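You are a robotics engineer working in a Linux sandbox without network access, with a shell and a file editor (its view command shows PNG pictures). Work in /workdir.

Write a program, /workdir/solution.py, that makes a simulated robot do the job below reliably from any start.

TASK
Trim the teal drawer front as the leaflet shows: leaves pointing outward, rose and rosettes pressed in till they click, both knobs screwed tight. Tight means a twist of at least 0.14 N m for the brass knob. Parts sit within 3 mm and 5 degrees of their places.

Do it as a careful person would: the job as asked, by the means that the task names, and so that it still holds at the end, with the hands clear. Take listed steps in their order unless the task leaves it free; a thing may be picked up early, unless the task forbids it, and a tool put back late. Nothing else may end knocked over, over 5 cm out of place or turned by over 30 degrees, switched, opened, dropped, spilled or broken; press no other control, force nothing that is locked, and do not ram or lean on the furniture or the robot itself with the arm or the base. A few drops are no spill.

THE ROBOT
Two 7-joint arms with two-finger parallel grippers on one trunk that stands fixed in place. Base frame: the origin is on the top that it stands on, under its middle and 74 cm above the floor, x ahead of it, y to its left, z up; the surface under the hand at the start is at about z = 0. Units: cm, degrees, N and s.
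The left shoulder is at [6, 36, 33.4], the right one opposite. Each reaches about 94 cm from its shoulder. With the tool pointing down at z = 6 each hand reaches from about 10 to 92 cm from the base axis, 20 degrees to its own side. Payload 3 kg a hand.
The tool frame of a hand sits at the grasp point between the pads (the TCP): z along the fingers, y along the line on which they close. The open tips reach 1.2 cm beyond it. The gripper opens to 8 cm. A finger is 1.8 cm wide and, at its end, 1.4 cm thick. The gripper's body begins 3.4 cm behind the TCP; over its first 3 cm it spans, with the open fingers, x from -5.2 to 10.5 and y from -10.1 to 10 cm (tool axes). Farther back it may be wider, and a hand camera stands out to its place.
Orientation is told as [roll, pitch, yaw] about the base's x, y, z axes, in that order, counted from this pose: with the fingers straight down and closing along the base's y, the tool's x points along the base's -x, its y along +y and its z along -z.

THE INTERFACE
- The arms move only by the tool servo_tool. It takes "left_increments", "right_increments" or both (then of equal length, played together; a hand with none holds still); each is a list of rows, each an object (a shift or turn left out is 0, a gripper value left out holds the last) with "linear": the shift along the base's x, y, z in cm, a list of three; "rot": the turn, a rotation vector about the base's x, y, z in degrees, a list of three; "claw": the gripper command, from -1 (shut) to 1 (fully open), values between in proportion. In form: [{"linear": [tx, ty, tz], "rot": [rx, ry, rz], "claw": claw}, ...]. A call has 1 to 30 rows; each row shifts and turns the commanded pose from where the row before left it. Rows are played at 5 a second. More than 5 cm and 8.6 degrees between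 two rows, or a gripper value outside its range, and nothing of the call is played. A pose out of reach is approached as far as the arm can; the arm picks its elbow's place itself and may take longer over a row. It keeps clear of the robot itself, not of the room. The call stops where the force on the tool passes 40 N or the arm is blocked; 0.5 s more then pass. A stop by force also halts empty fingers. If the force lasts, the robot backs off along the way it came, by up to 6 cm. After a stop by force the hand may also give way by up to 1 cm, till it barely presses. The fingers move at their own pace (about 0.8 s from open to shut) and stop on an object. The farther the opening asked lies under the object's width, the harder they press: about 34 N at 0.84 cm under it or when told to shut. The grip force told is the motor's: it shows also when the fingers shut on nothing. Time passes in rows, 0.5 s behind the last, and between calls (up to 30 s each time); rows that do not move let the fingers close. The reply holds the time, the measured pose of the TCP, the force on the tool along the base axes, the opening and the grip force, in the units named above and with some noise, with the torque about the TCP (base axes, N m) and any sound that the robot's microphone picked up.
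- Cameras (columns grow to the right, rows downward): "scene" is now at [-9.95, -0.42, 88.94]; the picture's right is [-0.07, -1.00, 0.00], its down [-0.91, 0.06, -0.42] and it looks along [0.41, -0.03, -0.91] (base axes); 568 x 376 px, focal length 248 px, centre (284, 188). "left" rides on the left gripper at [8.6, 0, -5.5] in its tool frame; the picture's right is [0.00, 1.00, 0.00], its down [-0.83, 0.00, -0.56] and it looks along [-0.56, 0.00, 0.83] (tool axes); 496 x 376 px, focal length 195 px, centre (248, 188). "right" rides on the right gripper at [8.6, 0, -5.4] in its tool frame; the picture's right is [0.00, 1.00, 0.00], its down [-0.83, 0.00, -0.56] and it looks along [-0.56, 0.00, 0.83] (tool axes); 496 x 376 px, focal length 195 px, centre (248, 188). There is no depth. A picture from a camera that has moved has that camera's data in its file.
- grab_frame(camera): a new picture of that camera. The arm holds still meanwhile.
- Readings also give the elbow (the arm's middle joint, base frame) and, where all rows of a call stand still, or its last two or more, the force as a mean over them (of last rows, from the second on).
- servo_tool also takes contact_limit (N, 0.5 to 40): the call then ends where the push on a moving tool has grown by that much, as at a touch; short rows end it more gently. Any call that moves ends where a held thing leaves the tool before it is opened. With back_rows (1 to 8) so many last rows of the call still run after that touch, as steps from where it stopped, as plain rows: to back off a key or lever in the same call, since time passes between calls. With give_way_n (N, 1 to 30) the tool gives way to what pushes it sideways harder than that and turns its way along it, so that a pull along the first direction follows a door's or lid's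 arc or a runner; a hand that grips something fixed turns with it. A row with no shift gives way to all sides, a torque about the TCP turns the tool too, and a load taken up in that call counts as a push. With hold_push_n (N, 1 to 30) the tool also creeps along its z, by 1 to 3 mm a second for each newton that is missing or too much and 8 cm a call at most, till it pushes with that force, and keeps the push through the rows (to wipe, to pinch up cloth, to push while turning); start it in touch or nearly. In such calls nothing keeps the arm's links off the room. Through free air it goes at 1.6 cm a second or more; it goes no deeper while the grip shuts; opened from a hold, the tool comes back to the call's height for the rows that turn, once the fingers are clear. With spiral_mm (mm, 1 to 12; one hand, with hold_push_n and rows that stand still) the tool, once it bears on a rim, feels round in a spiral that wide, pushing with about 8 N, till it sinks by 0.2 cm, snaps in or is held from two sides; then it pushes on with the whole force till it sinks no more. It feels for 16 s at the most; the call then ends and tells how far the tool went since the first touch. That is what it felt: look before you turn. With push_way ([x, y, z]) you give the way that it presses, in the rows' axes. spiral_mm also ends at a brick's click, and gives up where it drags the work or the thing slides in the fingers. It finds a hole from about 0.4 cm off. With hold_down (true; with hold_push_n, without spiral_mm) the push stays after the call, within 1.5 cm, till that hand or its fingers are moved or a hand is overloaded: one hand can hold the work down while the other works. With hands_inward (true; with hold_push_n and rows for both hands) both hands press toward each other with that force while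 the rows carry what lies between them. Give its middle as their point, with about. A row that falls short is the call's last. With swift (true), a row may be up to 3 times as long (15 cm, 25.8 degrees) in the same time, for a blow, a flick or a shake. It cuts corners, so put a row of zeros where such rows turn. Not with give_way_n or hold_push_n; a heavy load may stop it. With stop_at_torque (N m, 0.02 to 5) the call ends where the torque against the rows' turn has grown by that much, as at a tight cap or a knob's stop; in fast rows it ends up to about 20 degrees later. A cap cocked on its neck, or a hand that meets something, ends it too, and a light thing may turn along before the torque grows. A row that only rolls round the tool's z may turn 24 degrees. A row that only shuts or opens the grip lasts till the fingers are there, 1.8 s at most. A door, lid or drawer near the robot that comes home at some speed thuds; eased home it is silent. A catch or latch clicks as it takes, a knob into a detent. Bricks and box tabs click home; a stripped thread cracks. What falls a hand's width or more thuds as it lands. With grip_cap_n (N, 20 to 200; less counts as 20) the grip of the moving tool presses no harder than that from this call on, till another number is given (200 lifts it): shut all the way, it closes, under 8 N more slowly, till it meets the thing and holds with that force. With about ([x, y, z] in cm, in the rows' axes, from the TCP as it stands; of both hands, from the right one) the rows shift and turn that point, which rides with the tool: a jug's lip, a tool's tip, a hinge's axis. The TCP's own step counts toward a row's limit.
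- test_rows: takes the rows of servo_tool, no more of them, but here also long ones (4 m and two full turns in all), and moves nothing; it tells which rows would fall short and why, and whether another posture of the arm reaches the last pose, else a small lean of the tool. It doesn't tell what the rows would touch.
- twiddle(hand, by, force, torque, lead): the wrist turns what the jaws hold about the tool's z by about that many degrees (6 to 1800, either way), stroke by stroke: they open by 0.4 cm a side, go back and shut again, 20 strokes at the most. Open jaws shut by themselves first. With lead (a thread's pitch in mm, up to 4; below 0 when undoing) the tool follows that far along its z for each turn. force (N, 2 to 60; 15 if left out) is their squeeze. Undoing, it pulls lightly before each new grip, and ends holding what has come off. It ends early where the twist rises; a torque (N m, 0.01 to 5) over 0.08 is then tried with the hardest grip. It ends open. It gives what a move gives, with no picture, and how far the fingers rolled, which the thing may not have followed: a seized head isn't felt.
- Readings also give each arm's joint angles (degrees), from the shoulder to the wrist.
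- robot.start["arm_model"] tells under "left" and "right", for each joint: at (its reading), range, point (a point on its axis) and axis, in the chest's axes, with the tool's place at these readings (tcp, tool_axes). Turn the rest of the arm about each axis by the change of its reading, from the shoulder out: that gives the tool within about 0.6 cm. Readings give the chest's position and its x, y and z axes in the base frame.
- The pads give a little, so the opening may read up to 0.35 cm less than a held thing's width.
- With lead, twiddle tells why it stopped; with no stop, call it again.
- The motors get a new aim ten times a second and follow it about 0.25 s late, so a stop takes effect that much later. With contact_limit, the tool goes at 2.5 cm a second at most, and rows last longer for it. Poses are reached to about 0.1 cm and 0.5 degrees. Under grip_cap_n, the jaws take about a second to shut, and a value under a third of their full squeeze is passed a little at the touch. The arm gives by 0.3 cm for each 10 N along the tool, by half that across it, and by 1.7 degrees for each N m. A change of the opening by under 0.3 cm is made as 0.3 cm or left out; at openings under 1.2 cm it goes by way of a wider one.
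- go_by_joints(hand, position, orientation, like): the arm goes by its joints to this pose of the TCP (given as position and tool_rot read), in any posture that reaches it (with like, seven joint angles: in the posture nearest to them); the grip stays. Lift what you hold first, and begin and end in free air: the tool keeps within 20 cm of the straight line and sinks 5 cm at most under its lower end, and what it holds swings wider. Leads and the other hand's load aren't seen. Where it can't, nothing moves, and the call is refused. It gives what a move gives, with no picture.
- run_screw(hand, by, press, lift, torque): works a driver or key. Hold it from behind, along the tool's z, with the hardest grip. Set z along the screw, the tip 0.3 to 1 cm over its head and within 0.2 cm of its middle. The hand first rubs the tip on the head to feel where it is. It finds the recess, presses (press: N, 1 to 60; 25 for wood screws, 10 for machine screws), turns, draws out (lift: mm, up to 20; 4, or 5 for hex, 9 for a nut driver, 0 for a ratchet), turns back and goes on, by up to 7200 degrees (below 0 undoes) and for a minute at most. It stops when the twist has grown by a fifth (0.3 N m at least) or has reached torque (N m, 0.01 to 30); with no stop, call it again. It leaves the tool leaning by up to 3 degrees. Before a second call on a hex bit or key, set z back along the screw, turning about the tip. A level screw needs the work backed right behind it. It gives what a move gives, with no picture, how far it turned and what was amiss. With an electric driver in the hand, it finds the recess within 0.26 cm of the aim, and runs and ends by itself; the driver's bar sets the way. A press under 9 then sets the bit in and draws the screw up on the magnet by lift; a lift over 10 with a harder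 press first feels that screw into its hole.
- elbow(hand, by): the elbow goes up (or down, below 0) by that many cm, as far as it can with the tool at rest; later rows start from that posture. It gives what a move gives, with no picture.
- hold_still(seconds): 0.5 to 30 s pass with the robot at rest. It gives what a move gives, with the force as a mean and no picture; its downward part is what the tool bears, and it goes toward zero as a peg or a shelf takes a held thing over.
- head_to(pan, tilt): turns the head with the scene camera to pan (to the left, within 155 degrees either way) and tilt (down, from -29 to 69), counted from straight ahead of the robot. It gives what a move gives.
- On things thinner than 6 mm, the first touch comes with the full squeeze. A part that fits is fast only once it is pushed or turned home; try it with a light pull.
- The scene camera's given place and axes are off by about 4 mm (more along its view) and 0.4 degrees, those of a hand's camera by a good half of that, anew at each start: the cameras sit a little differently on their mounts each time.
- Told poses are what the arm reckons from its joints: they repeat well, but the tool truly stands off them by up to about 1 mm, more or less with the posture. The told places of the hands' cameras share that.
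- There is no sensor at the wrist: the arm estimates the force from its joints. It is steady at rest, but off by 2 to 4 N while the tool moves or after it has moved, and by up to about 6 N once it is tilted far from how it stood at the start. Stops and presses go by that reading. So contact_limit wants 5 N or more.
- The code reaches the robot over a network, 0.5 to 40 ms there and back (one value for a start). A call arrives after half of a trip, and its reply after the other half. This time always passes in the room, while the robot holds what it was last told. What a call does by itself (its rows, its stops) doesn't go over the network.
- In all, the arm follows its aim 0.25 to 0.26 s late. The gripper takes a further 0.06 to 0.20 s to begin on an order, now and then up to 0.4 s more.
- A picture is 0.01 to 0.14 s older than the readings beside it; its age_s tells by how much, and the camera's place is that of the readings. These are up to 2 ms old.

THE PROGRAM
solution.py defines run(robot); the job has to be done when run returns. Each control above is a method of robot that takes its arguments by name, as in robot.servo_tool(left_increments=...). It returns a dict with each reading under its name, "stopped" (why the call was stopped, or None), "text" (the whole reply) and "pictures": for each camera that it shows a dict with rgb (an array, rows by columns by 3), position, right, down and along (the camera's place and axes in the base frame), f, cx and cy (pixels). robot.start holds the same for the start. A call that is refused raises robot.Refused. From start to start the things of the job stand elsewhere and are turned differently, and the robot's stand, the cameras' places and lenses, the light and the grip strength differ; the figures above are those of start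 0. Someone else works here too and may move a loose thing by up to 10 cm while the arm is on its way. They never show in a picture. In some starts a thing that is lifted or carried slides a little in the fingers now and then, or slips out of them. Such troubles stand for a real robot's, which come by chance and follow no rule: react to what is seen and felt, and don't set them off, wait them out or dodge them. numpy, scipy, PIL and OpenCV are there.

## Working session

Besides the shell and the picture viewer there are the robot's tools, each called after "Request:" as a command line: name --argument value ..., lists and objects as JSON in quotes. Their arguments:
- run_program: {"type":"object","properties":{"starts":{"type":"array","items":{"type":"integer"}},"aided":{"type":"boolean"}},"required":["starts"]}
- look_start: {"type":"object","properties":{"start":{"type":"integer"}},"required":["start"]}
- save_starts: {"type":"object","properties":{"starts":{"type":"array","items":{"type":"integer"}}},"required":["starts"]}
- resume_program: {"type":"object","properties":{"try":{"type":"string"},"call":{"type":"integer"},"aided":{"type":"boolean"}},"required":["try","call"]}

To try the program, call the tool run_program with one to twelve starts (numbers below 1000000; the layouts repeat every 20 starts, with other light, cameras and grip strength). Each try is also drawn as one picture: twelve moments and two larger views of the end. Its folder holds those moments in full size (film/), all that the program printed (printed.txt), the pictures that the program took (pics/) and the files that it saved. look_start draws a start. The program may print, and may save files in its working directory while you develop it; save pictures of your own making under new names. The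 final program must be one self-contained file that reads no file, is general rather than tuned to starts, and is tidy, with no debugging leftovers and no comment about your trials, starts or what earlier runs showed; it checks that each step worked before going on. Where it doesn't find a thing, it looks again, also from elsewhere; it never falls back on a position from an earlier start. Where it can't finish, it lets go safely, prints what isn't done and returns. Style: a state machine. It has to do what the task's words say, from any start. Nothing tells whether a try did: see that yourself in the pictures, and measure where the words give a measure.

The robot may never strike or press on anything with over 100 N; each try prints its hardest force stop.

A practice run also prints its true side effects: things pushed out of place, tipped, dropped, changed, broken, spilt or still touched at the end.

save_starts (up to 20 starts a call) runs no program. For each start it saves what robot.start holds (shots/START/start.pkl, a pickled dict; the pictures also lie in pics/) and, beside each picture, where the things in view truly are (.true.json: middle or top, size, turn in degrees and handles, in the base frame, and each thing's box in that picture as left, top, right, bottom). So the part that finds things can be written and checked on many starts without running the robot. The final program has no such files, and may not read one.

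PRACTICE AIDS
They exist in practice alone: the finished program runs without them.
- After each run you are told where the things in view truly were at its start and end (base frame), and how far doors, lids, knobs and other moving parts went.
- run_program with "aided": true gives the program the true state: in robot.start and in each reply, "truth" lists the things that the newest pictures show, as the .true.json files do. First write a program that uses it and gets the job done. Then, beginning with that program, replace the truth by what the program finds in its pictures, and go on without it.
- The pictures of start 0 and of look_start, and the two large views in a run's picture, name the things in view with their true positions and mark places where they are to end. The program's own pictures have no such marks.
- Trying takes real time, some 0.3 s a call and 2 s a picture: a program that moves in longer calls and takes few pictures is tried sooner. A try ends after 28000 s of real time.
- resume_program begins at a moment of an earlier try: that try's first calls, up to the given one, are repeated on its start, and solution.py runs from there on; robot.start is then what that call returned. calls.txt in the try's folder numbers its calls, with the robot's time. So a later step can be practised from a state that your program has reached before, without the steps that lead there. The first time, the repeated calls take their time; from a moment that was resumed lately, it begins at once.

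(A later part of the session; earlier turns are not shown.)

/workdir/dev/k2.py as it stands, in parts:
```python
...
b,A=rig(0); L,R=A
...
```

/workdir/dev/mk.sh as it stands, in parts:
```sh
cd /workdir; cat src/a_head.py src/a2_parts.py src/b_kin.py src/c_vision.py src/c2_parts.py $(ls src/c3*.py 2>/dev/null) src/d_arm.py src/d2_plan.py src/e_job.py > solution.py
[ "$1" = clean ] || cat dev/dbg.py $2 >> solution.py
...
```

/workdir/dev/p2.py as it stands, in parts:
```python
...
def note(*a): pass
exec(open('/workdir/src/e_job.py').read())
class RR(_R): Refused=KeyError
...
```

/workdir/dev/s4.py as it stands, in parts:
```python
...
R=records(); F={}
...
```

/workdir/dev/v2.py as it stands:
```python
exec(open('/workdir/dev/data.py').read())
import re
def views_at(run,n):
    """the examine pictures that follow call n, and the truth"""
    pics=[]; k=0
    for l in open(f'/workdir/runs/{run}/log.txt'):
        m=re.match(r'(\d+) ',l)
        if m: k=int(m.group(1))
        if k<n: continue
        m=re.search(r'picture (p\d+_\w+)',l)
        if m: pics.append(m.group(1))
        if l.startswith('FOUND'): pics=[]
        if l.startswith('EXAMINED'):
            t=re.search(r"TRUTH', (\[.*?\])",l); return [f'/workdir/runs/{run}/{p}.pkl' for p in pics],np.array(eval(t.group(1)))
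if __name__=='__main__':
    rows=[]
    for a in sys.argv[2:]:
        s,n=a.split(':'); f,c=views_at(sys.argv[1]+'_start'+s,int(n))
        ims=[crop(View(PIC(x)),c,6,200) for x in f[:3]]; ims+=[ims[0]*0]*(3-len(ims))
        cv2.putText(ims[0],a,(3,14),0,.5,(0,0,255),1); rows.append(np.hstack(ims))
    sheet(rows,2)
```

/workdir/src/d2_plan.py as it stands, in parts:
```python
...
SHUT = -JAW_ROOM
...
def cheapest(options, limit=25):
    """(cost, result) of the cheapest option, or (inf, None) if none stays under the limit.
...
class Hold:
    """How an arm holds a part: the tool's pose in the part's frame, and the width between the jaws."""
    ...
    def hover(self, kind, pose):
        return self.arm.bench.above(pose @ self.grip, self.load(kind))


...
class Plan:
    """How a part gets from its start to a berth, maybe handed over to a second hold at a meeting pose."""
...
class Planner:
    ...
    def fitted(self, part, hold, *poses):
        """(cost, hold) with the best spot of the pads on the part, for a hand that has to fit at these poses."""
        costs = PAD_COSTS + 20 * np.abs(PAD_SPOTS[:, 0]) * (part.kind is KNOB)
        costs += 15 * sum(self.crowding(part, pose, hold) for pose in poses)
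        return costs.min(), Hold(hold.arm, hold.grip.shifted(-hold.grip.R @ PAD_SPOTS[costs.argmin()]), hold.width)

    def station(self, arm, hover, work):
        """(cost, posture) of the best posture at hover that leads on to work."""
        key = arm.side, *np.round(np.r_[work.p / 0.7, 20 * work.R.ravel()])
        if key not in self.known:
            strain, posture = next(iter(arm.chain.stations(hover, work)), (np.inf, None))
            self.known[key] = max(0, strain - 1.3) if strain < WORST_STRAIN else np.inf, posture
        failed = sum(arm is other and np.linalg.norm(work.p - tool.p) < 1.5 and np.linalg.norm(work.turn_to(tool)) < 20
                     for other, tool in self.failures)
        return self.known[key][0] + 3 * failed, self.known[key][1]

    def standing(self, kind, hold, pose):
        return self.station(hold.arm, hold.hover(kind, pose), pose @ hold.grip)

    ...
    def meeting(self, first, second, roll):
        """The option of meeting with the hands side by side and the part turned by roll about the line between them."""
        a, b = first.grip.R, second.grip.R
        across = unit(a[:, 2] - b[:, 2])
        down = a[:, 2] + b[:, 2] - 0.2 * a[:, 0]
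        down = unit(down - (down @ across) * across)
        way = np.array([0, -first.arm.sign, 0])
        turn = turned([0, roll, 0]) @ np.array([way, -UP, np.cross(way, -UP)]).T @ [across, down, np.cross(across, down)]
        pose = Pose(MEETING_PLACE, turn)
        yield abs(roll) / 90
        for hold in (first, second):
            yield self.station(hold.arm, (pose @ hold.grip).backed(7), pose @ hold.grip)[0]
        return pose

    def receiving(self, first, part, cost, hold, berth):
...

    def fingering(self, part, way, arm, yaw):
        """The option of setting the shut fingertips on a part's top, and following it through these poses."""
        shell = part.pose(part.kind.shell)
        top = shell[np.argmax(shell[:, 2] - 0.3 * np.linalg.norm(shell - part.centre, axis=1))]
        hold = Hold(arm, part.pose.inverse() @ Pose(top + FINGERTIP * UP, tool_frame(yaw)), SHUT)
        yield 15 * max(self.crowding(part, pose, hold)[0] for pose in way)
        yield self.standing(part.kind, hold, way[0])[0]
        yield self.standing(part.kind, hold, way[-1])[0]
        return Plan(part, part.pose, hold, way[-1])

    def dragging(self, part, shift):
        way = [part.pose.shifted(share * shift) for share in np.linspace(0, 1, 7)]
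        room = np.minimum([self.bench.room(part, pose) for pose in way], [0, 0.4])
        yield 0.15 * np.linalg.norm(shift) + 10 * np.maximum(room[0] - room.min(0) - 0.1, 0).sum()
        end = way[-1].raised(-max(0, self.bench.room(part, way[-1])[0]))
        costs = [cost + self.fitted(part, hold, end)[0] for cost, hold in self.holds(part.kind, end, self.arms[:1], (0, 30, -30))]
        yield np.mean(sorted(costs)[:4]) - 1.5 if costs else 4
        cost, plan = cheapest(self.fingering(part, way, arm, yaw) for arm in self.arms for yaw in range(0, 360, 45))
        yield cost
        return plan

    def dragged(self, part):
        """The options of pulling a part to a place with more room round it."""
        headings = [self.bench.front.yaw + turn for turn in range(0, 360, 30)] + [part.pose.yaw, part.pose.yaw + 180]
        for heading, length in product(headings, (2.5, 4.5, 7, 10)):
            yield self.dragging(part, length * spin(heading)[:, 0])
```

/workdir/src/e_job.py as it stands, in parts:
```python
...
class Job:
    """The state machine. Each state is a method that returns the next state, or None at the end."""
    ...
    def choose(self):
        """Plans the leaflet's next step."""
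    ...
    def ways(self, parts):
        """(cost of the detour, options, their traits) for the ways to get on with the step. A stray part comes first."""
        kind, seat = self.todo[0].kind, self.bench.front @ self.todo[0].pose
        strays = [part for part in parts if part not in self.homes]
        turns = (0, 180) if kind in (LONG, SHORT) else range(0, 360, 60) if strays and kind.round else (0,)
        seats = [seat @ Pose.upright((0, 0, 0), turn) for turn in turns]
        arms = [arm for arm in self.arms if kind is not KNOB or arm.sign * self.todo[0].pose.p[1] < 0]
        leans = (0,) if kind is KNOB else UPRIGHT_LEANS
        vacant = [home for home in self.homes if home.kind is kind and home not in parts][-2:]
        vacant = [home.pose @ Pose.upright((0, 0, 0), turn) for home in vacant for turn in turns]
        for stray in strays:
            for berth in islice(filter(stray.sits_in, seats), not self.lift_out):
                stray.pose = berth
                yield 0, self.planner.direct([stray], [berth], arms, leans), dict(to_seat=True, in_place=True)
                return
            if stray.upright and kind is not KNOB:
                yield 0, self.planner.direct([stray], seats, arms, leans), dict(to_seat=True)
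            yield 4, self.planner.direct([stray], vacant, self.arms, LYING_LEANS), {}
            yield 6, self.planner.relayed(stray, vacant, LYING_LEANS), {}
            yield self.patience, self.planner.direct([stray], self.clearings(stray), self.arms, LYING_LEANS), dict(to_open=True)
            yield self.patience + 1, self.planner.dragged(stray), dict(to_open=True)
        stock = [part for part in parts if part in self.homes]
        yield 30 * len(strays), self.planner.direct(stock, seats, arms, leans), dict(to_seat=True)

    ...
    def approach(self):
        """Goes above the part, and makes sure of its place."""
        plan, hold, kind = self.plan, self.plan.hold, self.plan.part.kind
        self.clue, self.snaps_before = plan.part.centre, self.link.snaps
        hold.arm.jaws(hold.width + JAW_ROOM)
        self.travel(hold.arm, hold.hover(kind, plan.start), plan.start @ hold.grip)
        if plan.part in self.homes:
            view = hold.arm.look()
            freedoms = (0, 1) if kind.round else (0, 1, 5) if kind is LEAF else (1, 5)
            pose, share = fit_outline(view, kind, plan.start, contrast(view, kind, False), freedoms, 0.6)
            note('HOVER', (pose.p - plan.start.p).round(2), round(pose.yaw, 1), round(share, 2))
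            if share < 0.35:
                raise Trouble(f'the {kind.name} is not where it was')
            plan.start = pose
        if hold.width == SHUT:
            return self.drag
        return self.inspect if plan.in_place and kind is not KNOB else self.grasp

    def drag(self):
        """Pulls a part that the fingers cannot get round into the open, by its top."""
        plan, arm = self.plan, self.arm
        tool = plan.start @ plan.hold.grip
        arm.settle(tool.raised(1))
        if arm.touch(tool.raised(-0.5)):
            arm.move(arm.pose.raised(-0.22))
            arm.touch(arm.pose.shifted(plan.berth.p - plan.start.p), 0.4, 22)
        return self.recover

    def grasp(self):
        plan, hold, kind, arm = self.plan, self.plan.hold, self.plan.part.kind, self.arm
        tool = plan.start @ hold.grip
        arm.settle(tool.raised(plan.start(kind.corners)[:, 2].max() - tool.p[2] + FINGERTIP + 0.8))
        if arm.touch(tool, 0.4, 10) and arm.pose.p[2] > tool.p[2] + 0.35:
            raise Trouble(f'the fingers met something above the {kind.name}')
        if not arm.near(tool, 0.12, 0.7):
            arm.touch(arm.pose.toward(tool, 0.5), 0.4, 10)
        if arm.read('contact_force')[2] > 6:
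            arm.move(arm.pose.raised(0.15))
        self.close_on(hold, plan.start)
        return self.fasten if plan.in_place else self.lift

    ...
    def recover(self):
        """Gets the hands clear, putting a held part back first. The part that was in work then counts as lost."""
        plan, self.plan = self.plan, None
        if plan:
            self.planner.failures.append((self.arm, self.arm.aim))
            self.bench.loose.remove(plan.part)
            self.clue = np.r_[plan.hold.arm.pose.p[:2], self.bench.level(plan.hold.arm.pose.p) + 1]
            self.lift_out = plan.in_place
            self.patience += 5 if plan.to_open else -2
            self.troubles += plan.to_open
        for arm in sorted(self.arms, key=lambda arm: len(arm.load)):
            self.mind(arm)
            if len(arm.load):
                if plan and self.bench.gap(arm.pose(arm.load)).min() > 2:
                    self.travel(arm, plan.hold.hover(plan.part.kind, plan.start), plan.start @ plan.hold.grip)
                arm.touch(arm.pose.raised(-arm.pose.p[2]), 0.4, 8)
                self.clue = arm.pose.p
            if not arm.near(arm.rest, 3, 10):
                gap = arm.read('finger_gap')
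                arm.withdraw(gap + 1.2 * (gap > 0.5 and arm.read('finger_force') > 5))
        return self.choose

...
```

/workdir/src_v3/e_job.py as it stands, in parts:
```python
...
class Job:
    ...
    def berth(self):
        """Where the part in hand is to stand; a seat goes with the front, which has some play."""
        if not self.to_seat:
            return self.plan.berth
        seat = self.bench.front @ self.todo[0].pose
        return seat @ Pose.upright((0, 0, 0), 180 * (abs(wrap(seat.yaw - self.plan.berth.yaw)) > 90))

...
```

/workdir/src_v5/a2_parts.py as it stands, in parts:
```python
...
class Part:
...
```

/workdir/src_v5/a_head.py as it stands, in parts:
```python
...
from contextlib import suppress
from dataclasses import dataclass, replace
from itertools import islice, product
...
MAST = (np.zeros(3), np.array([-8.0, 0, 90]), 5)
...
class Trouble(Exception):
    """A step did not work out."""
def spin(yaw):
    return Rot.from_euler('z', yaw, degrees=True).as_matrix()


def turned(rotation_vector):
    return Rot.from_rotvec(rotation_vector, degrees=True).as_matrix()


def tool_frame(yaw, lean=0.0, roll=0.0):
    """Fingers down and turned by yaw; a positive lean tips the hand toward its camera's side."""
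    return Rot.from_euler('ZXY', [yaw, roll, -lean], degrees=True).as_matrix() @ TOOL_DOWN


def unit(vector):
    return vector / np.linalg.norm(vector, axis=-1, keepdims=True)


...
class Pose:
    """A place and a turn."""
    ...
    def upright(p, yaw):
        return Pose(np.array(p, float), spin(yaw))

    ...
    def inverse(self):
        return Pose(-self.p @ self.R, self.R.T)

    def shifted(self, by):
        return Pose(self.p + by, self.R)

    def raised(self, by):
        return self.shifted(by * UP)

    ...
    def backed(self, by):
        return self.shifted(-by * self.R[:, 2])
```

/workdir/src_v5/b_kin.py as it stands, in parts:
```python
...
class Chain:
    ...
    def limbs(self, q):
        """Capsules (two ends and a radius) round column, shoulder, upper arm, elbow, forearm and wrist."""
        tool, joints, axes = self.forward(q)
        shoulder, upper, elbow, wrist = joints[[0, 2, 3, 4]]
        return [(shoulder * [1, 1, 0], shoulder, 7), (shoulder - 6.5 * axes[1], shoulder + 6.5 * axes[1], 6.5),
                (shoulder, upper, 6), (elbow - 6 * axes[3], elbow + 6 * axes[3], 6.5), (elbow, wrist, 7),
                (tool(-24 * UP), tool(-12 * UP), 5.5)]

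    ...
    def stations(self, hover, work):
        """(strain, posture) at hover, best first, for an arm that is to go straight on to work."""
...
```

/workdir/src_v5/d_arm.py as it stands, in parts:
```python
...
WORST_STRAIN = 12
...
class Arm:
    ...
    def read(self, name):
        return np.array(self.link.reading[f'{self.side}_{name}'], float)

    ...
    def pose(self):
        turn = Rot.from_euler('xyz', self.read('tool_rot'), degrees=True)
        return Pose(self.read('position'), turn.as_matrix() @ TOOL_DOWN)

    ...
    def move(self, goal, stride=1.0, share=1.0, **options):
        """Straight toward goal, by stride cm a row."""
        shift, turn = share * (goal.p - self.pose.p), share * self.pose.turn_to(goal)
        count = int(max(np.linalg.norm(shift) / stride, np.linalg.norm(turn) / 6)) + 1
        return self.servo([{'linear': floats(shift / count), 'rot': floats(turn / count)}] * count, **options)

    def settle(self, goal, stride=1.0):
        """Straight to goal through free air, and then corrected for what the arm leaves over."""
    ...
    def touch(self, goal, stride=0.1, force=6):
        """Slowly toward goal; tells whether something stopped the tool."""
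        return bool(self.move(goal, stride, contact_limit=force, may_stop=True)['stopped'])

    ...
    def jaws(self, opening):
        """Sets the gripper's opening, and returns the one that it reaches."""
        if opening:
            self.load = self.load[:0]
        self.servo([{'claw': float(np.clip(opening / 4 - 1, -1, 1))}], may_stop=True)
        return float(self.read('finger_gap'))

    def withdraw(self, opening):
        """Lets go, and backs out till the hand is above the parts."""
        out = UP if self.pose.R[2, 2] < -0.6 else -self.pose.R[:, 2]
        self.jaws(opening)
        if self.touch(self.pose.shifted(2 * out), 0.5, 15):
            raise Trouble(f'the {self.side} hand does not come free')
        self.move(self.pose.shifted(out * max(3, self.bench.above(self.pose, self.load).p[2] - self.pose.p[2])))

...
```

```bash
cd /workdir; python3 dev/ep.py '023_start*' | sed 's/the fingers met something above the [a-z ]*/MET/g' | cut -c1-1300
```

```text
== 023_start20

[53] DROP leaf [ 0.1 19.9  3.3] | ex4 s1.58 t2/9 e-0.1,-0,0.2 > seat c2.9 r l0 w4.9 F-0.04 OK
[119] DROP long moulding [-1.  20.5  3.3] | ex4 s1.12 t1/0 e-0.1,-0,-0 > seat c11.3 r l0 w1.4 !grasp:MET@154 | ex4 s1.13 t1/0 e-0.1,-0,0 > seat c10.9 r l0 w1.4 !grasp:MET@188 | ex4 s1.07 t0/0 e0.2,0,-0 > tray c10.0 r l0 w-1.3 | ex4 s1.15 t4/4 e-0.1,-0,0.1 > seat c3.0 r l0 w1.4 F0.01 OK
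[295] DROP short moulding [ 1.2 20.3  3.3] | ex4 s1.05 t1/6 e-0,-0.1,0 > seat c12.8 r l0 w1.4 !grasp:MET@330 | ex4 s1.09 t0/6 e-0,-0.1,0 > seat c11.9 r l0 w1.4 !grasp:MET@363 | ex4 s1.07 t4/6 e-0.1,-0.1,0 > tray c10.1 r l0 w-1.3 | ex4 s1.21 t1/0 e-0.2,-0,0 > seat c4.0 r l0 w1.4 F-0.01 OK
== 023_start21

[53] DROP leaf [-0.3 20.1  3.3] | ex4 s1.56 t2/8 e-0.1,0,0.1 > seat c3.8 r l0 w4.9 F-0.04 OK
[113] DROP long moulding [-0.5 19.7  3.3] | ex4 s1.17 t29/42 e-0.1,-0.1,0.1 > tray c14.0 r l0 w-1.3 | ex4 s1.11 t30/45 e-0.1,-0,0.1 > tray c14.3 l l0 w1.66 R1.4 !hand_over:the right arm does not reach [44. -0. 23.]'@184 | ex4 s1.14 t29/43 e0.1,0,0.1 > tray c16.8 r l0 w-1.3 | ex4 s1.11 t30/45 e-0.1,0,0.1 > tray c13.9 r l0 w1.66 R1.4 !hand_over:the left arm does not reach [36.  0. 23.]')@266 | ex4 s1.12 t30/45 e-0.1,-0,0.1 > tray c20.0 r l0 w-1.3 !drag:the right arm was stopped: stopped in row 1@299 > seat c2.6 l l0 w1.4
[320] DROP short moulding [ 4.  20.   3.3] | ex4 s1.23 t61/90 e1.4,-6.4,-1.2 > tray c23.7 r l0 w-1.3 | ex4 s1.21 t30/90 e-4.7,-6.4,-0.9 | ex4 s1.21 t29/90 e-6.7,-6.4,-0.9 > tray c23.6 r l-30 w1.66 R1.4 !grasp:MET@397 | ex4 s1.24 t30/90 e-2.8,-6.4,-0.9 > tray c25.6 r l0 w-1.3 | ex4 s1.21 t30/90 e-3.1,-6.4,-0.9 > tray c30.9 l l-44 w1.66 R1.4 !grasp:MET@456 | ex4 s1.22 t30/90 e-2.9,-6.4,-0.9 > tray c28.8 r l0 w-1.3 | ex4 s1.21 t30/90 e-2,-6.4,-0.9 > seat c32.6 r l0 w1.4 !grasp:MET@515
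== 023_start22

[52] DROP leaf [-1.  20.4  3.3] | ex4 s1.58 t4/8 e-0.2,-0.1,0.1 > seat c3.2 r l0 w4.9 F-0.01 OK
[116] DROP long moulding [ 0.1 19.   3.2] | ex4 s1.13 t30/43 e0.1,-0.1,0.1 > tray c13.7 r l0 w-1.3 | ex4 s1.09 t63/46 e0,0.1,-0.1 > tray c18.7 r l0 w-1.3 | ex4 s1.13 t65/59 e-0.3,0.1,0.1 > tray c23.5 r l-44 w1.56 R1.4 !grasp:MET@216 | ex4 s1.13 t66/59 e-0.1,0.1,0.1 > tray c22.5 r l0 w-1.3 | ex4 s1.1 t67/45 e-0.4,0.1,-0.2 > tray c11.6 r l10 w1.55 R1.4 F-0.03 OK
[360] DROP short moulding [-0.4 21.   3.1] | ex4 s1.19 t34/43 e-0.2,0.1,0.2 > tray c14.1 r l0 w-1.3 | ex4 s1.19 t34/43 e-0.1,0.1,0.2 > tray c19.2 r l0 w-1.3 | ex4 s1.2 t33/43 e-0.1,-0,0.1 > tray c24.2 r l0 w-1.3 | ex4 s1.19 t35/43 e-0.1,0,0.1 > tray c29.2 r l0 w-1.3 | ex4 s1.19 t35/43 e-0.1,-0,0.1 > seat c31.3 r l0 w1.4 F-0.01 OK
== 023_start23

[53] DROP leaf [ 0.5 20.5  3.4] | ex4 s1.38 t19/24 e-0,-0.2,0.2 > tray c7.9 r l20 w4.9 F-0.05 OK
[139] DROP long moulding [ 2.3 19.9  3.3] | ex4 s1.08 t30/43 e0,-0.2,0.2 > tray c14.4 l l0 w-1.3 | ex4 s1.09 t30/43 e0,-0.2,0.2 > tray c16.7 r l0 w1.66 R1.4 !grasp:the fingers missed the long moulding')@208 | ex4 s1.2 t87/90 e0,0.1,-0 > tray c9.8 r l0 w1.36 R1.4 F-0.03 OK
[308] DROP short moulding [ 4.7 20.3  3.3] | ex4 s1.19 t35/43 e0,-0.1,0.2 > tray c14.1 l l0 w-1.3 | ex4 s1.19 t30/43 e-0.1,-0.2,0.1 > tray c19.1 l l0 w-1.3 | ex4 s1.19 t30/43 e-0.1,-0.1,0.1 > tray c24.1 l l0 w-1.3 | ex4 s1.17 t37/43 e0,-0.1,0.2 > tray c29.1 l l0 w-1.3 | ex4 s1.19 t30/44 e-0,-0.2,0.1 > tray c30.4 l l28 w1.66 R1.4 !grasp:MET@472 | ex4 s1.19 t30/43 e-0,-0.2,0.1 > tray c30.4 r l28 w1.66 R1.4 !grasp:MET@503
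== 023_start24

[54] DROP leaf [ 1.8 20.4  3.3] | ex4 s1.5 t4/9 e0.1,-0.1,0.2 > seat c3.2 r l0 w4.9 F-0.0 OK
[122] DROP long moulding [ 1.7 19.8  3.3] | ex4 s1.06 t35/43 e0.2,-0,0.1 > tray c14.3 r l0 w-1.3 | ex4 s1.03 t60/44 e0.2,-0.2,-0 > tray c19.4 r l20 w1.58 R1.4 !grasp:MET@191 | ex4 s1.05 t33/42 e0.2,0,0.2 > tray c17.9 r l0 w-1.3 | ex4 s1.05 t33/44 e0.2,0,0.2 > tray c23.1 r l0 w-1.3 | ex4 s1.04 t34/44 e0.2,0,0.2 > tray c24.4 r l0 w1.66 R1.4 !grasp:MET@295 | ex4 s1.04 t33/43 e0.2,0,0.2 > tray c24.1 r l0 w1.66 R1.4 !grasp:MET@329 > seat c1.1 r l0 w1.4
[346] DROP short moulding [ 2.8 19.9  3.2] | ex4 s1.01 t138/138 e0.1,-0,0 | ex4 s1.11 t148/138 e0.2,0.1,0.1 > tray c10.2 l l0 w1.66 R1.4 !grasp:the fingers missed the short moulding')@391 | ex4 s1.09 t27/0 e-2.5,-3.5,-0.4 > tray c18.3 r l0 w-1.3 | ex4 s1.0 t60/0 e-2.6,-3.7,-0.6 > tray c23.7 r l0 w-1.3 | ex4 s1.01 t30/0 e-2.7,-3.5,-0.5 > tray c29.4 r l0 w-1.3 | ex4 s0.99 t30/0 e-2.9,-3.5,-0.5 > tray c29.7 r l-44 w1.66 R1.4 !grasp:MET@540 | ex4 s0.99 t139/137 e0.1,-0,0 | ex4 s1.09 t146/137 e0.2,0.1,0.1 > tray c11.0 l l0 w1.66 R1.4 !hand_over:the fingers missed the short moulding')@601 !recover:the right hand does not come free')@603 !recover:the right hand does not come free')@605 !recover:the right hand does not come free')@607 !recover:the right hand does not come free')@609 !recover:the right hand does not come free')@611 !recover:the right hand does not come free')@613 !recover:the right hand does not come free')@615 !recover:the right hand does not come free')@617 !recover:the right hand does not come free')@619 !recover:the right hand does not come free')@621 !recover:the right hand does not come free')@623 !recover:the right hand does not come free')@625 !recover:the right hand does not come free')@627 !recover:the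 right hand does not come free')@629 !recover:the right hand 
== 023_start25

[54] DROP leaf [-1.5 20.2  3.3] | ex4 s1.47 t2/9 e-0.1,-0.1,0.1 > seat c3.1 r l0 w4.9 F-0.01 OK
[119] DROP long moulding [-0.2 19.8  3.2] | ex4 s0.97 t33/42 e-0.1,-0,0.2 > tray c14.4 r l0 w-1.3 | ex4 s0.97 t60/44 e-0.1,-0.2,-0.1 > tray c19.1 r l0 w-1.3 | ex4 s0.97 t33/44 e0,-0,0.1 > tray c23.9 r l0 w-1.3 | ex4 s0.94 t33/44 e-0.1,-0,0.1 > tray c21.4 r l0 w1.66 R1.4 !grasp:MET@256 | ex4 s0.97 t32/43 e-0,-0,0.1 > tray c23.3 l l0 w1.66 R1.4 !grasp:MET@286 | ex4 s0.96 t31/42 e0.1,-0,0.1 > tray c24.8 r l-20 w1.66 R1.4 !grasp:MET@319 > seat c1.1 r l0 w1.4
[338] DROP short moulding [-0.4 20.2  3.5] | ex4 s1.13 t60/0 e-3.7,-3.8,-0.7 > tray c20.6 r l0 w-1.3 | ex4 s1.13 t60/0 e-3.6,-3.8,-0.7 > tray c25.6 r l0 w-1.3 | ex4 s1.15 t60/0 e-3.7,-3.8,-0.7 > tray c27.9 r l0 w1.58 R1.4 !grasp:MET@440 | ex4 s1.12 t60/0 e-3.7,-3.8,-0.6 > tray c27.9 l l0 w1.58 R1.4 !grasp:MET@471 | ex4 s1.07 t63/103 e-1.6,-1.7,-1.3 > tray c27.5 r l0 w-1.3 | ex4 s1.11 t33/63 e-2.2,-2,-1 > tray c29.5 l l-44 w1.66 R1.4 !grasp:MET@535
```

```bash
cd /workdir; for s in 23 22 20; do awk '/^PLAN.* w -1.3/{n++; on=(n<=3)} /go_by|^FOUND/{if(seen){on=0;seen=0}} on&&/^PLAN/{print substr($0,1,170)} on&&/contact_limit.: (6|22)/{seen=1} on&&seen{print substr($0,1,150)}' runs/023_start$s/log.txt | grep -v "limit': 15" | head -24; done; sed -n '/^59[5-9] /,/^606 /p' runs/023_start24/log.txt | cut -c1-200; grep -B12 -A3 "TROUBLE hand_over" runs/023_start21/log.txt | cut -c1-200 | head -20
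```

```text
PLAN long1 left [28.12 22.47  2.31] [-0.34  0.82  2.32] yaw 0 lean 0 w -1.3 second None tray  berth [38.1 22.5  2.3] cpu 37
169  282.8 servo l 27.8 21.98 4.63 | 0.2 -0.2 0.0 F -1.3 0.9 2.2 g 0.0 18.2  {'contact_limit': 6} stopped in row 14 (left hand): TOUCH
170  283.5 servo l 27.8 21.96 4.58 | 0.2 -0.2 0.0 F -0.2 -0.5 8.3 g 0.0 18.2   
171  289.0 servo l 37.8 22.0 4.35 | 0.2 0.0 -0.1 F -1.5 0.6 0.5 g 0.0 18.5  {'contact_limit': 22} 
172  289.7 servo l 37.77 22.0 4.38 | 0.2 0.0 -0.1 F -1.4 0.3 0.5 g 0.0 18.4   
174  292.6 servo l 37.75 21.98 9.42 | 0.2 0.0 -0.1 F -1.4 0.5 -1.6 g 0.0 18.4   
PLAN short2 left [29.01 22.54  2.31] [-0.11  1.03  2.12] yaw 45 lean 0 w -1.3 second None tray  berth [39.  22.5  2.3] cpu 119
338  623.9 servo l 28.91 22.11 4.66 | 0.0 0.0 45.0 F -1.4 -0.9 1.6 g 0.0 23.0  {'contact_limit': 6} stopped in row 13 (left hand): TOUCH
339  624.6 servo l 28.91 22.09 4.64 | -0.1 0.1 45.0 F -1.6 -1.5 7.4 g 0.0 23.3   
340  630.1 servo l 38.91 22.16 4.45 | 0.0 0.0 45.0 F -2.5 0.3 -0.1 g 0.0 22.9  {'contact_limit': 22} 
341  630.8 servo l 38.9 22.15 4.45 | -0.1 0.0 45.0 F -2.4 0.2 0.3 g 0.0 23.3   
343  633.6 servo l 38.87 22.18 9.46 | -0.1 0.0 45.0 F 0.0 2.4 -0.9 g 0.0 23.3   
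PLAN short2 left [29.14 22.49  2.28] [ 0.18 -0.79  2.34] yaw 90 lean 0 w -1.3 second None tray  berth [39.1 22.5  2.3] cpu 156
372  710.7 servo l 28.94 21.92 4.66 | 0.0 0.0 89.9 F -0.5 0.3 1.1 g 0.0 23.1  {'contact_limit': 6} stopped in row 15 (left hand): TOUCH
373  711.4 servo l 28.94 21.92 4.66 | 0.0 0.1 89.9 F -0.9 -3.3 6.9 g 0.0 23.9   
374  717.2 servo l 38.86 22.02 4.42 | 0.1 0.0 90.0 F -2.2 -0.1 0.3 g 0.0 23.4  {'contact_limit': 22} 
375  717.9 servo l 38.85 22.0 4.43 | 0.0 0.0 90.0 F -2.1 -0.2 0.3 g 0.0 23.3   
377  720.5 servo l 38.82 22.02 9.44 | 0.0 0.0 90.0 F -0.6 0.3 -1.2 g 0.0 23.3   
PLAN long1 right [31.31 17.6   2.25] [-0.05 -0.67  2.38] yaw 0 lean 0 w -1.3 second None tray  berth [21.3 17.6  2.3] cpu 59
148  271.8 servo r 31.36 16.99 4.68 | 0.0 -0.4 0.0 F 0.4 -1.0 1.8 g 0.0 30.2  {'contact_limit': 6} stopped in row 14 (right hand): TOUCH
149  272.6 servo r 31.36 16.99 4.65 | 0.0 -0.3 0.1 F -0.4 -2.2 4.9 g 0.0 30.4   
150  274.8 servo r 28.52 16.97 4.55 | -0.1 -0.3 0.1 F -1.0 -3.8 6.0 g 0.06 1.0  {'contact_limit': 22} stopped in row 9 (right hand): the force on the 
151  275.6 servo r 28.53 17.01 4.56 | 0.0 -0.3 0.1 F 0.7 -1.0 3.2 g 0.01 0.5   
153  278.4 servo r 28.55 17.02 9.55 | 0.0 -0.4 0.0 F 0.6 0.1 0.4 g 0.0 0.0   
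154  279.1 servo l 34.0 42.02 51.98 | 0.0 -0.1 0.0 F -0.9 0.4 0.5 g 7.95 0.0   
PLAN long1 right [30.81 17.85  2.11] [0.29 1.67 1.45] yaw 90 lean 0 w -1.3 second None tray  berth [20.8 17.9  2.1] cpu 82
183  348.9 servo r 31.04 17.38 4.62 | -0.1 -0.1 90.2 F 0.5 -1.0 0.7 g 0.0 30.5  {'contact_limit': 6} stopped in row 10 (right hand): TOUCH
184  349.6 servo r 31.06 17.34 4.6 | 0.0 -0.2 90.2 F -0.5 -2.8 8.1 g 0.0 30.7   
185  353.1 servo r 25.95 17.19 4.47 | -0.1 -0.1 90.1 F 0.1 -0.1 -0.3 g 0.0 0.2  {'contact_limit': 22} stopped in row 15 (right hand): the force on the
186  353.8 servo r 25.98 17.18 4.45 | -0.1 -0.1 90.1 F 0.6 0.1 0.8 g 0.0 0.0   
188  356.6 servo r 25.98 17.2 9.44 | -0.1 -0.2 90.1 F 0.5 -0.8 -0.1 g 0.0 0.0   
189  357.3 servo l 33.96 42.01 51.99 | 0.0 -0.1 -0.2 F -0.4 0.7 -0.6 g 7.95 0.1   
190  358.1 servo r 27.11 16.2 9.46 | -0.1 -0.3 90.1 F 0.3 0.3 0.0 g 0.0 0.0   
PLAN long1 right [30.51 17.78  2.25] [ 0.25 -1.8   1.15] yaw -180 lean 0 w -1.3 second None tray  berth [23.5 17.8  2.2] cpu 113
245  479.5 servo r 30.31 17.55 4.45 | 0.0 -0.3 179.6 F 0.9 0.1 1.4 g 0.0 29.4  {'contact_limit': 6} stopped in row 12 (right hand): TOUCH
246  480.2 servo r 30.32 17.51 4.44 | -0.1 -0.2 179.6 F -0.1 1.5 6.4 g 0.0 29.3   
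247  484.3 servo r 23.48 17.45 4.44 | -0.1 0.0 179.4 F 4.5 -0.2 8.3 g 0.0 29.6  {'contact_limit': 22} 
248  485.0 servo r 23.44 17.46 4.43 | -0.1 -0.1 179.5 F 4.1 0.1 8.2 g 0.0 29.6   
250  488.6 servo r 23.3 17.55 9.18 | 0.0 -0.3 179.6 F 0.1 0.2 -0.6 g 0.0 29.0   
251  489.3 servo l 33.99 41.99 52.05 | -0.1 0.2 0.0 F -0.5 0.1 0.0 g 7.95 0.0   
252  490.3 servo r 25.81 14.89 9.22 | -0.1 -0.4 179.6 F 0.4 -0.5 0.0 g 0.0 28.9   
PLAN long1 right [25.44 17.42  2.29] [-0.05 -0.06  2.54] yaw 45 lean 0 w -1.3 second None tray  berth [18.4 17.4  2.3] cpu 55
224  386.5 servo r 25.52 17.58 4.86 | 0.0 -0.5 45.0 F 1.2 0.2 -0.1 g 0.0 22.0  {'contact_limit': 6} stopped in row 15 (right hand): TOUCH
225  387.2 servo r 25.52 17.58 4.85 | 0.0 -0.6 45.0 F 0.8 -0.7 3.7 g 0.0 22.4   
226  391.3 servo r 18.43 17.56 4.65 | -0.1 -0.6 45.0 F 1.4 -1.3 0.0 g 0.0 22.0  {'contact_limit': 22} 
227  392.0 servo r 18.46 17.55 4.65 | 0.0 -0.5 45.0 F 1.4 -1.5 -0.1 g 0.0 21.9   
229  394.9 servo r 18.45 17.5 9.7 | -0.1 -0.6 45.0 F 1.4 -1.0 -1.4 g 0.0 21.7   
230  395.6 servo l 34.03 42.01 52.03 | -0.2 -0.1 -0.1 F 0.2 -0.4 1.3 g 7.97 0.0   
231  396.7 servo r 22.16 11.9 9.67 | 0.1 -0.6 45.0 F 0.7 1.1 -0.4 g 0.0 22.0   
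PLAN short2 right [25.23 17.67  2.3 ] [ 0.19 -0.29  2.5 ] yaw 90 lean 0 w -1.3 second None tray  berth [18.2 17.7  2.3] cpu 105
396  700.7 servo r 25.09 17.83 4.89 | 0.0 -0.1 90.0 F 0.1 -0.1 1.2 g 0.0 22.2  {'contact_limit': 6} stopped in row 12 (right hand): TOUCH
397  701.4 servo r 25.09 17.85 4.89 | 0.0 -0.1 90.0 F -0.5 -1.6 5.3 g 0.0 21.7   
398  705.5 servo r 18.08 17.78 4.86 | 0.1 -0.1 90.0 F 4.1 -1.7 6.1 g 0.0 22.1  {'contact_limit': 22} 
399  706.2 servo r 18.08 17.78 4.86 | 0.1 -0.1 90.0 F 4.2 -1.6 6.0 g 0.0 22.1   
401  709.0 servo r 18.06 17.78 9.69 | 0.3 -0.1 90.0 F 1.0 0.7 0.5 g 0.0 21.3   
402  709.7 servo l 34.01 41.99 52.02 | -0.1 0.1 -0.1 F -0.9 0.7 0.6 g 7.97 0.1   
403  710.9 servo r 21.99 11.79 9.69 | 0.3 -0.2 90.0 F 1.1 0.2 0.5 g 0.0 21.8   
595 1280.6 servo r 34.0 -41.99 51.96 | -0.1 -0.1 0.0 F 1.0 0.6 0.4 g 3.14 0.1   
596 1283.3 go_by r 44.97 -12.74 22.13 | 73.0 49.2 -0.1 F 3.6 0.8 1.1 g 3.14 0.1 [4, 10, 2, 141, 78, 84, -10]  
597 1284.8 servo r 43.24 -4.65 20.43 | 72.9 49.2 -0.2 F 3.8 0.3 0.7 g 3.14 0.1   
598 1285.6 servo r 43.23 -4.65 20.53 | 72.9 49.1 -0.2 F 2.8 -0.1 0.2 g 3.14 0.0   
599 1286.3 servo r 43.16 -4.65 20.53 | 72.9 49.1 -0.2 F 3.1 -0.2 0.0 g 3.14 0.0   
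600 1288.7 servo r 42.31 -1.32 19.77 | 72.9 49.1 -0.2 F 3.1 -0.3 0.4 g 3.14 0.2  {'contact_limit': 10} 
601 1289.8 servo r 42.51 -1.31 19.95 | 72.9 49.9 -0.3 F 6.9 1.3 5.0 g 0.48 37.7   
TROUBLE hand_over short1 Trouble('the fingers missed the short moulding')
602 1292.1 servo r 42.68 -1.2 20.11 | 72.4 50.4 -0.5 F 4.3 0.4 4.5 g 0.49 32.6   
603 1293.4 servo r 42.53 -1.83 20.08 | 73.3 49.9 0.1 F 3.2 -0.2 4.5 g 0.49 32.3  {'contact_limit': 15} stopped in row 4 (right hand): TOUCH
TROUBLE recover short1 Trouble('the right hand does not come free')
604 1294.2 servo r 42.48 -1.83 20.03 | 73.4 49.9 0.2 F 3.5 0.5 6.9 g 0.49 32.3   
605 1295.7 servo r 42.53 -2.5 20.31 | 73.2 50.1 0.4 F 4.1 -0.7 2.4 g 0.49 32.6  {'contact_limit': 15} stopped in row 5 (right hand): TOUCH
TROUBLE recover short1 Trouble('the right hand does not come free')
606 1296.5 servo r 42.52 -2.48 20.29 | 73.2 50.1 0.4 F 4.7 -1.0 1.5 g 0.49 32.6   
   REFUSED go_by_joints it found no way there; nothing moved [37.6 -5.2 28.1] [ 58.  -8.  -5. 142.  -2.  28.   6.]
   REFUSED go_by_joints it found no way there; nothing moved [ 31.9 -10.6  23. ] [ 79.   1. -24. 143. -64.   7. -57.]
   REFUSED go_by_joints it found no way there; nothing moved [25.1 -9.3 18.2] [ 90.   5. -34. 143. -94.  -3. -88.]
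177  341.8 go_by l 22.01 -6.61 15.77 | -14.8 23.9 82.4 F 3.2 3.0 -1.2 g 1.54 29.2 [96, 7, -39, 144, -109, -8, -105]  
178  342.9 go_by l 25.1 -9.29 18.31 | -1.9 31.9 118.9 F 3.3 3.1 -2.5 g 1.54 29.3 [95, 6, -38, 144, -93, -4, -89]  
   REFUSED go_by_joints it found no way there; nothing moved [ 31.9 -10.6  23. ] [ 79.   1. -24. 143. -64.   7. -57.]
179  344.0 go_by l 28.58 -10.54 20.75 | 14.9 30.9 157.2 F 4.9 2.0 -0.6 g 1.54 29.2 [93, 3, -37, 143, -78, 1, -73]  
180  345.1 go_by l 31.94 -10.57 22.95 | 26.8 21.2 -168.6 F 1.6 1.4 -1.7 g 1.54 29.4 [91, 1, -36, 143, -63, 7, -57]  
181  348.1 go_by l 37.59 -5.24 28.18 | -0.9 -18.0 -48.3 F 1.7 2.0 -1.1 g 1.54 28.5 [61, -8, -9, 142, -3, 28, 6]  
182  349.6 go_by l 32.28 -0.02 23.5 | -15.0 6.1 -0.4 F 1.0 2.1 -0.6 g 1.54 29.0 [49, -12, 2, 150, 25, 36, 32]  
183  350.4 servo l 32.28 -0.03 23.48 | -14.9 5.6 0.1 F 0.6 2.2 -0.7 g 1.54 28.4   
184  351.7 servo r 34.0 -42.01 51.96 | 0.2 0.1 0.0 F -0.2 0.1 -0.3 g 3.05 0.2   
TROUBLE hand_over long1 Trouble('the right arm does not reach [44. -0. 23.]')
185  353.4 go_by l 37.57 -5.14 27.99 | -1.3 -18.5 -47.5 F 2.7 2.4 -2.7 g 1.54 29.8 [56, -8, -4, 142, -2, 27, 6]  
   REFUSED go_by_joints it found no way there; nothing moved [20.2 -2.6 13.4] [  99.   10.  -42.  144. -125.  -13. -121.]
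186  356.4 go_by l 32.0 -10.43 22.85 | 26.8 21.1 -168.3 F 3.8 1.2 -0.6 g 1.54 29.0 [57, 1, -2, 143, -64, 7, -56]  
--
255  504.2 servo r 16.22 12.43 9.13 | -0.1 0.0 0.2 F -0.1 -0.6 0.0 g 2.98 0.0   
256  505.6 servo r 16.08 12.36 5.42 | -0.1 0.1 0.6 F -1.0 0.7 0.1 g 2.98 0.0   
257  506.3 servo r 16.19 12.44 5.54 | -0.1 0.1 0.6 F -0.7 -0.2 0.4 g 2.98 0.1   
```

```bash
cd /workdir; python3 dev/v2.py 023 23:139 23:308 22:360 25:119 20:119 20:295 2>&1 | tail -3
```

```text
(no output)
```

View /workdir/v/a.png

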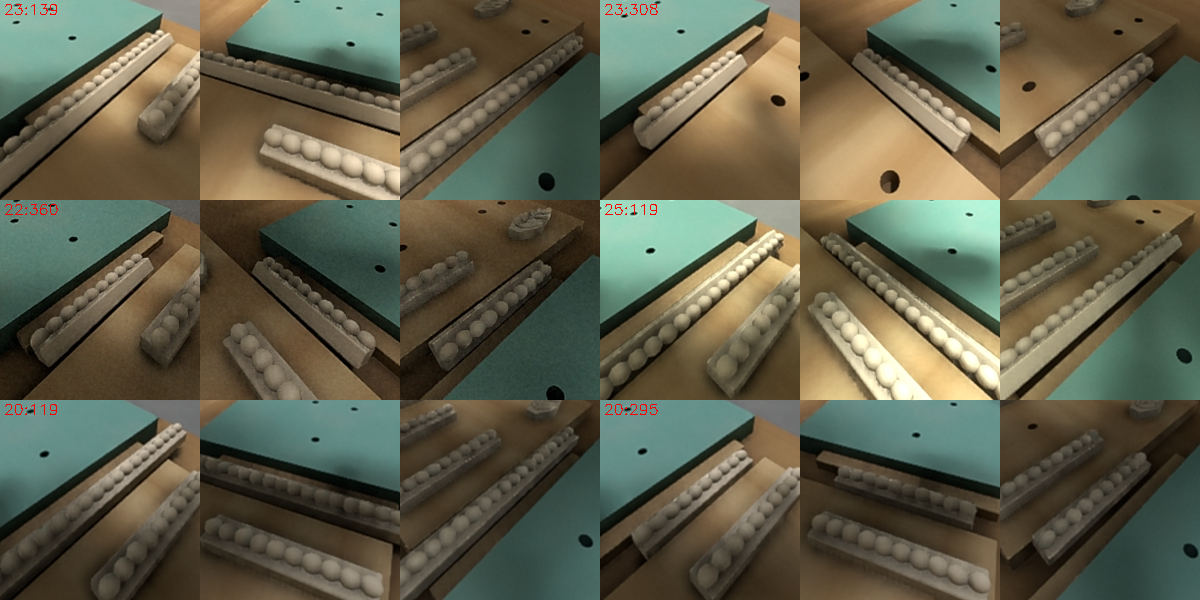

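```bash
cd /workdir; python3 - <<'E'
p='src/d2_plan.py'; s=open(p).read()
def rep(a,b):
    global s
    assert s.count(a)==1,(a,s.count(a)); s=s.replace(a,b)
i=s.index('    def fingering(')
s=s[:i]+'''    def fingering(self, part, way, arm, yaw):
        """The option of setting the shut fingertips behind a part, and following it through these poses."""
        heading, body = unit(way[-1].p - way[0].p), part.pose(part.kind.body)
        turn = tool_frame(np.degrees(np.arctan2(heading[1], heading[0])) + yaw)
        behind = ((part.centre - body) @ heading).max() + (1.9 if yaw % 180 else 1.4)
        spot = np.r_[(part.centre - behind * heading)[:2], body[:, 2].max() - 0.3]
        cost, hold = self.fitted(part, Hold(arm, part.pose.inverse() @ Pose(spot, turn), SHUT), *way)
        yield cost
        yield self.standing(part.kind, hold, way[0])[0]
        yield self.standing(part.kind, hold, way[-1])[0]
        return Plan(part, part.pose, hold, way[-1])

    def shoving(self, part, shift):
        way = [part.pose.shifted(share * shift) for share in np.linspace(0, 1, 7)]
        room = np.minimum([self.bench.room(part, pose) for pose in way], [0, 0.4])
        yield 0.15 * np.linalg.norm(shift) + 10 * np.maximum(room[0] - room.min(0) - 0.1, 0).sum()
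        end = way[-1].raised(-max(0, self.bench.room(part, way[-1])[0]))
        holds = self.holds(part.kind, end, self.arms[:1], (0, 30, -30))
        costs = sorted(cost + self.fitted(part, hold, end)[0] for cost, hold in holds)
        yield np.mean(costs[:4]) - 1.5 if costs else 4
        cost, plan = cheapest(self.fingering(part, way, arm, yaw) for arm in self.arms for yaw in range(0, 360, 90))
        yield cost
        return plan

    def shoved(self, part):
        """The options of pushing a part to a place with more room round it."""
        headings = [self.bench.front.yaw + turn for turn in range(0, 360, 30)] + [part.pose.yaw, part.pose.yaw + 180]
        for heading, length in product(headings, (3, 5, 8, 11, 15)):
            yield self.shoving(part, length * spin(heading)[:, 0])


'''
rep('''        for hold in (first, second):
            yield self.station(hold.arm, (pose @ hold.grip).backed(7), pose @ hold.grip)[0]
        return pose
''','''        given, taken = pose @ first.grip, pose @ second.grip
        cost, posture = self.station(first.arm, given, given.backed(7))
        yield cost
        cost = self.station(second.arm, taken.backed(12), taken)[0]
        yield cost
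        beside = copy(second.arm.chain)
        beside.obstacles = [MAST] + first.arm.chain.limbs(posture)
        strain = next(iter(beside.stations(taken.backed(12), taken)), [np.inf])[0]
        yield max(0, strain - cost - 4) if strain < WORST_STRAIN - 2 else np.inf
        return pose
''')
rep("key = arm.side, *np.round(np.r_[work.p / 0.7, 20 * work.R.ravel()])","key = arm.side, *np.round(np.r_[hover.p / 2, work.p / 0.7, 20 * work.R.ravel()])")
open(p,'w').write(s)
p='src/a_head.py'; s=open(p).read()
rep("from dataclasses","from copy import copy\nfrom dataclasses")
open(p,'w').write(s)
p='src/e_job.py'; s=open(p).read()
rep("self.planner.dragged(stray)","self.planner.shoved(stray)")
rep("return self.drag","return self.shove")
i=s.index('    def drag('); j=s.index('    def grasp(')
s=s[:i]+'''    def shove(self):
        """Pushes a part that the fingers cannot get round into the open."""
        plan, arm = self.plan, self.arm
        tool = plan.start @ plan.hold.grip
        arm.settle(tool.raised(2.5))
        if arm.touch(tool, 0.3):
            arm.move(arm.pose.raised(0.2))
        arm.touch(arm.pose.shifted(plan.berth.p - plan.start.p), 0.4, 12)
        return self.recover

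'''+s[j:]
rep("gap > 0.5 and","gap > 0.2 and")
open(p,'w').write(s)
p='src/d_arm.py'; s=open(p).read()
rep('''        self.jaws(opening)
        if self.touch(self.pose.shifted(2 * out), 0.5, 15):
            raise Trouble(f'the {self.side} hand does not come free')
''','''        for wider in (0, 0.8, 2):
            self.jaws(opening + wider)
            if not self.touch(self.pose.shifted(2 * out), 0.5, 15):
                break
        else:
            raise Trouble(f'the {self.side} hand does not come free')
''')
open(p,'w').write(s)
E
sed -i "s/'drag'/'shove'/" dev/dbg.py
cat > dev/p5.py <<'E'
exec(open('/workdir/dev/p2.py').read().split("def one")[0])
def one(a):
    name,x,tilt,z,xy=a; k=KN[name]; j=Job(RR(0)); b=j.bench; b.front=Pose.upright((*xy,3.3),0)
    j.homes=[Part(kk,b.front@Pose.upright((*p,-.6),0)) for kk,ps in SLOTS.items() for p in ps]
    b.loose=list(j.homes); j.reference=[1]; t=time.time(); j.patience=10
    while True:
        p=next(p for p in b.loose if p.kind is j.todo[0].kind); b.loose.remove(p)
        if p.kind is k: break
        b.seated.append(j.todo.pop(0))
    Rr=turned([tilt,0,0]); s=Part(k,Pose(b.front((x,20.1,z))-Rr@[0,0,.3],Rr)); b.loose.append(s); C=[]
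    globals()['note']=lambda *a:C.append(a[1])
    j.choose(); p=j.plan; T=b.front.inverse()@p.start@p.hold.grip
    return '%s cost %.1f %s w%.1f tool %s yaw %d top %.2f shift %s %s %.0fs'%(a,C[0],p.hold.arm.side,p.hold.width,T.p.round(2),T.yaw,s.pose(k.body)[:,2].max()-3.3,(p.berth.p-p.start.p).round(1),'R'*bool(p.second),time.time()-t)
if __name__=='__main__':
    A=[('long moulding',0,33,-.75,(26,-2.5)),('long moulding',2,-33,-.75,(31,7.5)),('long moulding',-1,0,-.72,(26,-7.5)),('long moulding',6,33,-.75,(26,-7.5)),('short moulding',0,33,-.75,(26,2.5)),('short moulding',3,-33,-.75,(31,-2.5)),('short moulding',-2,0,-.72,(31,7.5)),('short moulding',9,90,-1.1,(31,7.5))]
    with Pool(2) as P:
        for t in P.imap(one,A): print(t,flush=True)
E
export OMP_NUM_THREADS=1 OPENBLAS_NUM_THREADS=1; timeout 280 python3 dev/p5.py; timeout 280 python3 dev/p2.py 22.10 20.12 22.3 21.2 27.5 22.7 22.8 25.1 24.1 26.1
```

```text
22.10 knob    t153 [11 -5  0] cost 7.9 tray l lean 28 roll 0 w3.0 -> lean 0 RELAY w3.0 1s
20.12 knob    t180 [ 12 -19   0] cost 6.3 tray r lean 0 roll 0 w3.0 -> lean 0 RELAY w3.0 4s
21.2  leaf    t 90 [ 13 -11  -1] cost 12.0 tray r lean 0 roll 2 w1.1 -> lean 25 RELAY w4.9 8s
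22.3  leaf    t180 [16 23 -1] cost 9.8 tray l lean 0 roll 0 w2.3 -> lean 0 RELAY w4.9 8s
27.5  long mo t 90 [-18   2  -3] cost 10.8 tray r lean 0 roll 4 w1.4 -> lean 0 RELAY w1.4 19s
22.7  long mo t133 [ 6 20 -1] cost 14.6 tray l lean -30 roll 0 w1.6 -> lean 0 RELAY w1.4 2s
22.8  long mo t180 [ 0 31  0] cost 8.8 tray l lean 0 roll 0 w1.4 -> lean 0 RELAY w1.4 4s
24.1  rose    t129 [  2 -19   1] cost 7.3 tray l lean -10 roll 0 w4.6 -> lean 0 RELAY w4.6 34s
25.1  rose    t143 [-10 -24   0] cost 6.8 tray l lean 0 roll 0 w4.6 -> lean 0 RELAY w4.6 8s
26.1  rose    t144 [  7 -29   1] cost 7.2 tray l lean 0 roll 0 w4.6 -> lean 0 RELAY w4.6 20sTraceback (most recent call last):
  File "/workdir/dev/p5.py", line 1, in <module>
    exec(open('/workdir/dev/p2.py').read().split("def one")[0])
    ~~~~^^^^^^^^^^^^^^^^^^^^^^^^^^^^^^^^^^^^^^^^^^^^^^^^^^^^^^^
  File "<string>", line 1
    exec(open('/workdir/dev/s4.py').read().split('
                                                 ^
SyntaxError: unterminated string literal (detected at line 1)
```

```bash
cd /workdir; sed -i '1s/split("def one")/split("\\ndef one(i)")/' dev/p5.py; export OMP_NUM_THREADS=1 OPENBLAS_NUM_THREADS=1; timeout 560 python3 dev/p5.py
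```

```text
('long moulding', 0, 33, -0.75, (26, -2.5)) cost 12.3 left w-1.3 tool [ 9.4  19.88  0.8 ] yaw 0 top 0.20 shift [-8.  0.  0.]  47s
('long moulding', 2, -33, -0.75, (31, 7.5)) cost 12.8 right w-1.3 tool [-7.4  20.32  0.8 ] yaw 0 top 0.20 shift [11.  0.  0.]  16s
('long moulding', -1, 0, -0.72, (26, -7.5)) cost 12.3 right w-1.3 tool [ 8.4  20.1   0.94] yaw 0 top 0.34 shift [-8.  0.  0.]  8s
('long moulding', 6, 33, -0.75, (26, -7.5)) cost 12.4 right w-1.3 tool [-3.4  19.88  0.8 ] yaw 180 top 0.20 shift [8. 0. 0.]  15s
('short moulding', 0, 33, -0.75, (26, 2.5)) cost 12.2 right w-1.3 tool [ 5.4  19.88  0.8 ] yaw 0 top 0.20 shift [-8.  0.  0.]  35s
('short moulding', 3, -33, -0.75, (31, -2.5)) cost 12.6 left w-1.3 tool [-2.4  20.32  0.8 ] yaw 180 top 0.20 shift [11.  0.  0.]  43s
('short moulding', -2, 0, -0.72, (31, 7.5)) cost 11.5 right w-1.3 tool [ 3.4  20.1   0.94] yaw 0 top 0.34 shift [-8.  0.  0.]  6s
('short moulding', 9, 90, -1.1, (31, 7.5)) cost 20.3 left w-1.3 tool [ 3.1 19.7  0.5] yaw -90 top -0.40 shift [11.  0.  0.]  35s
```

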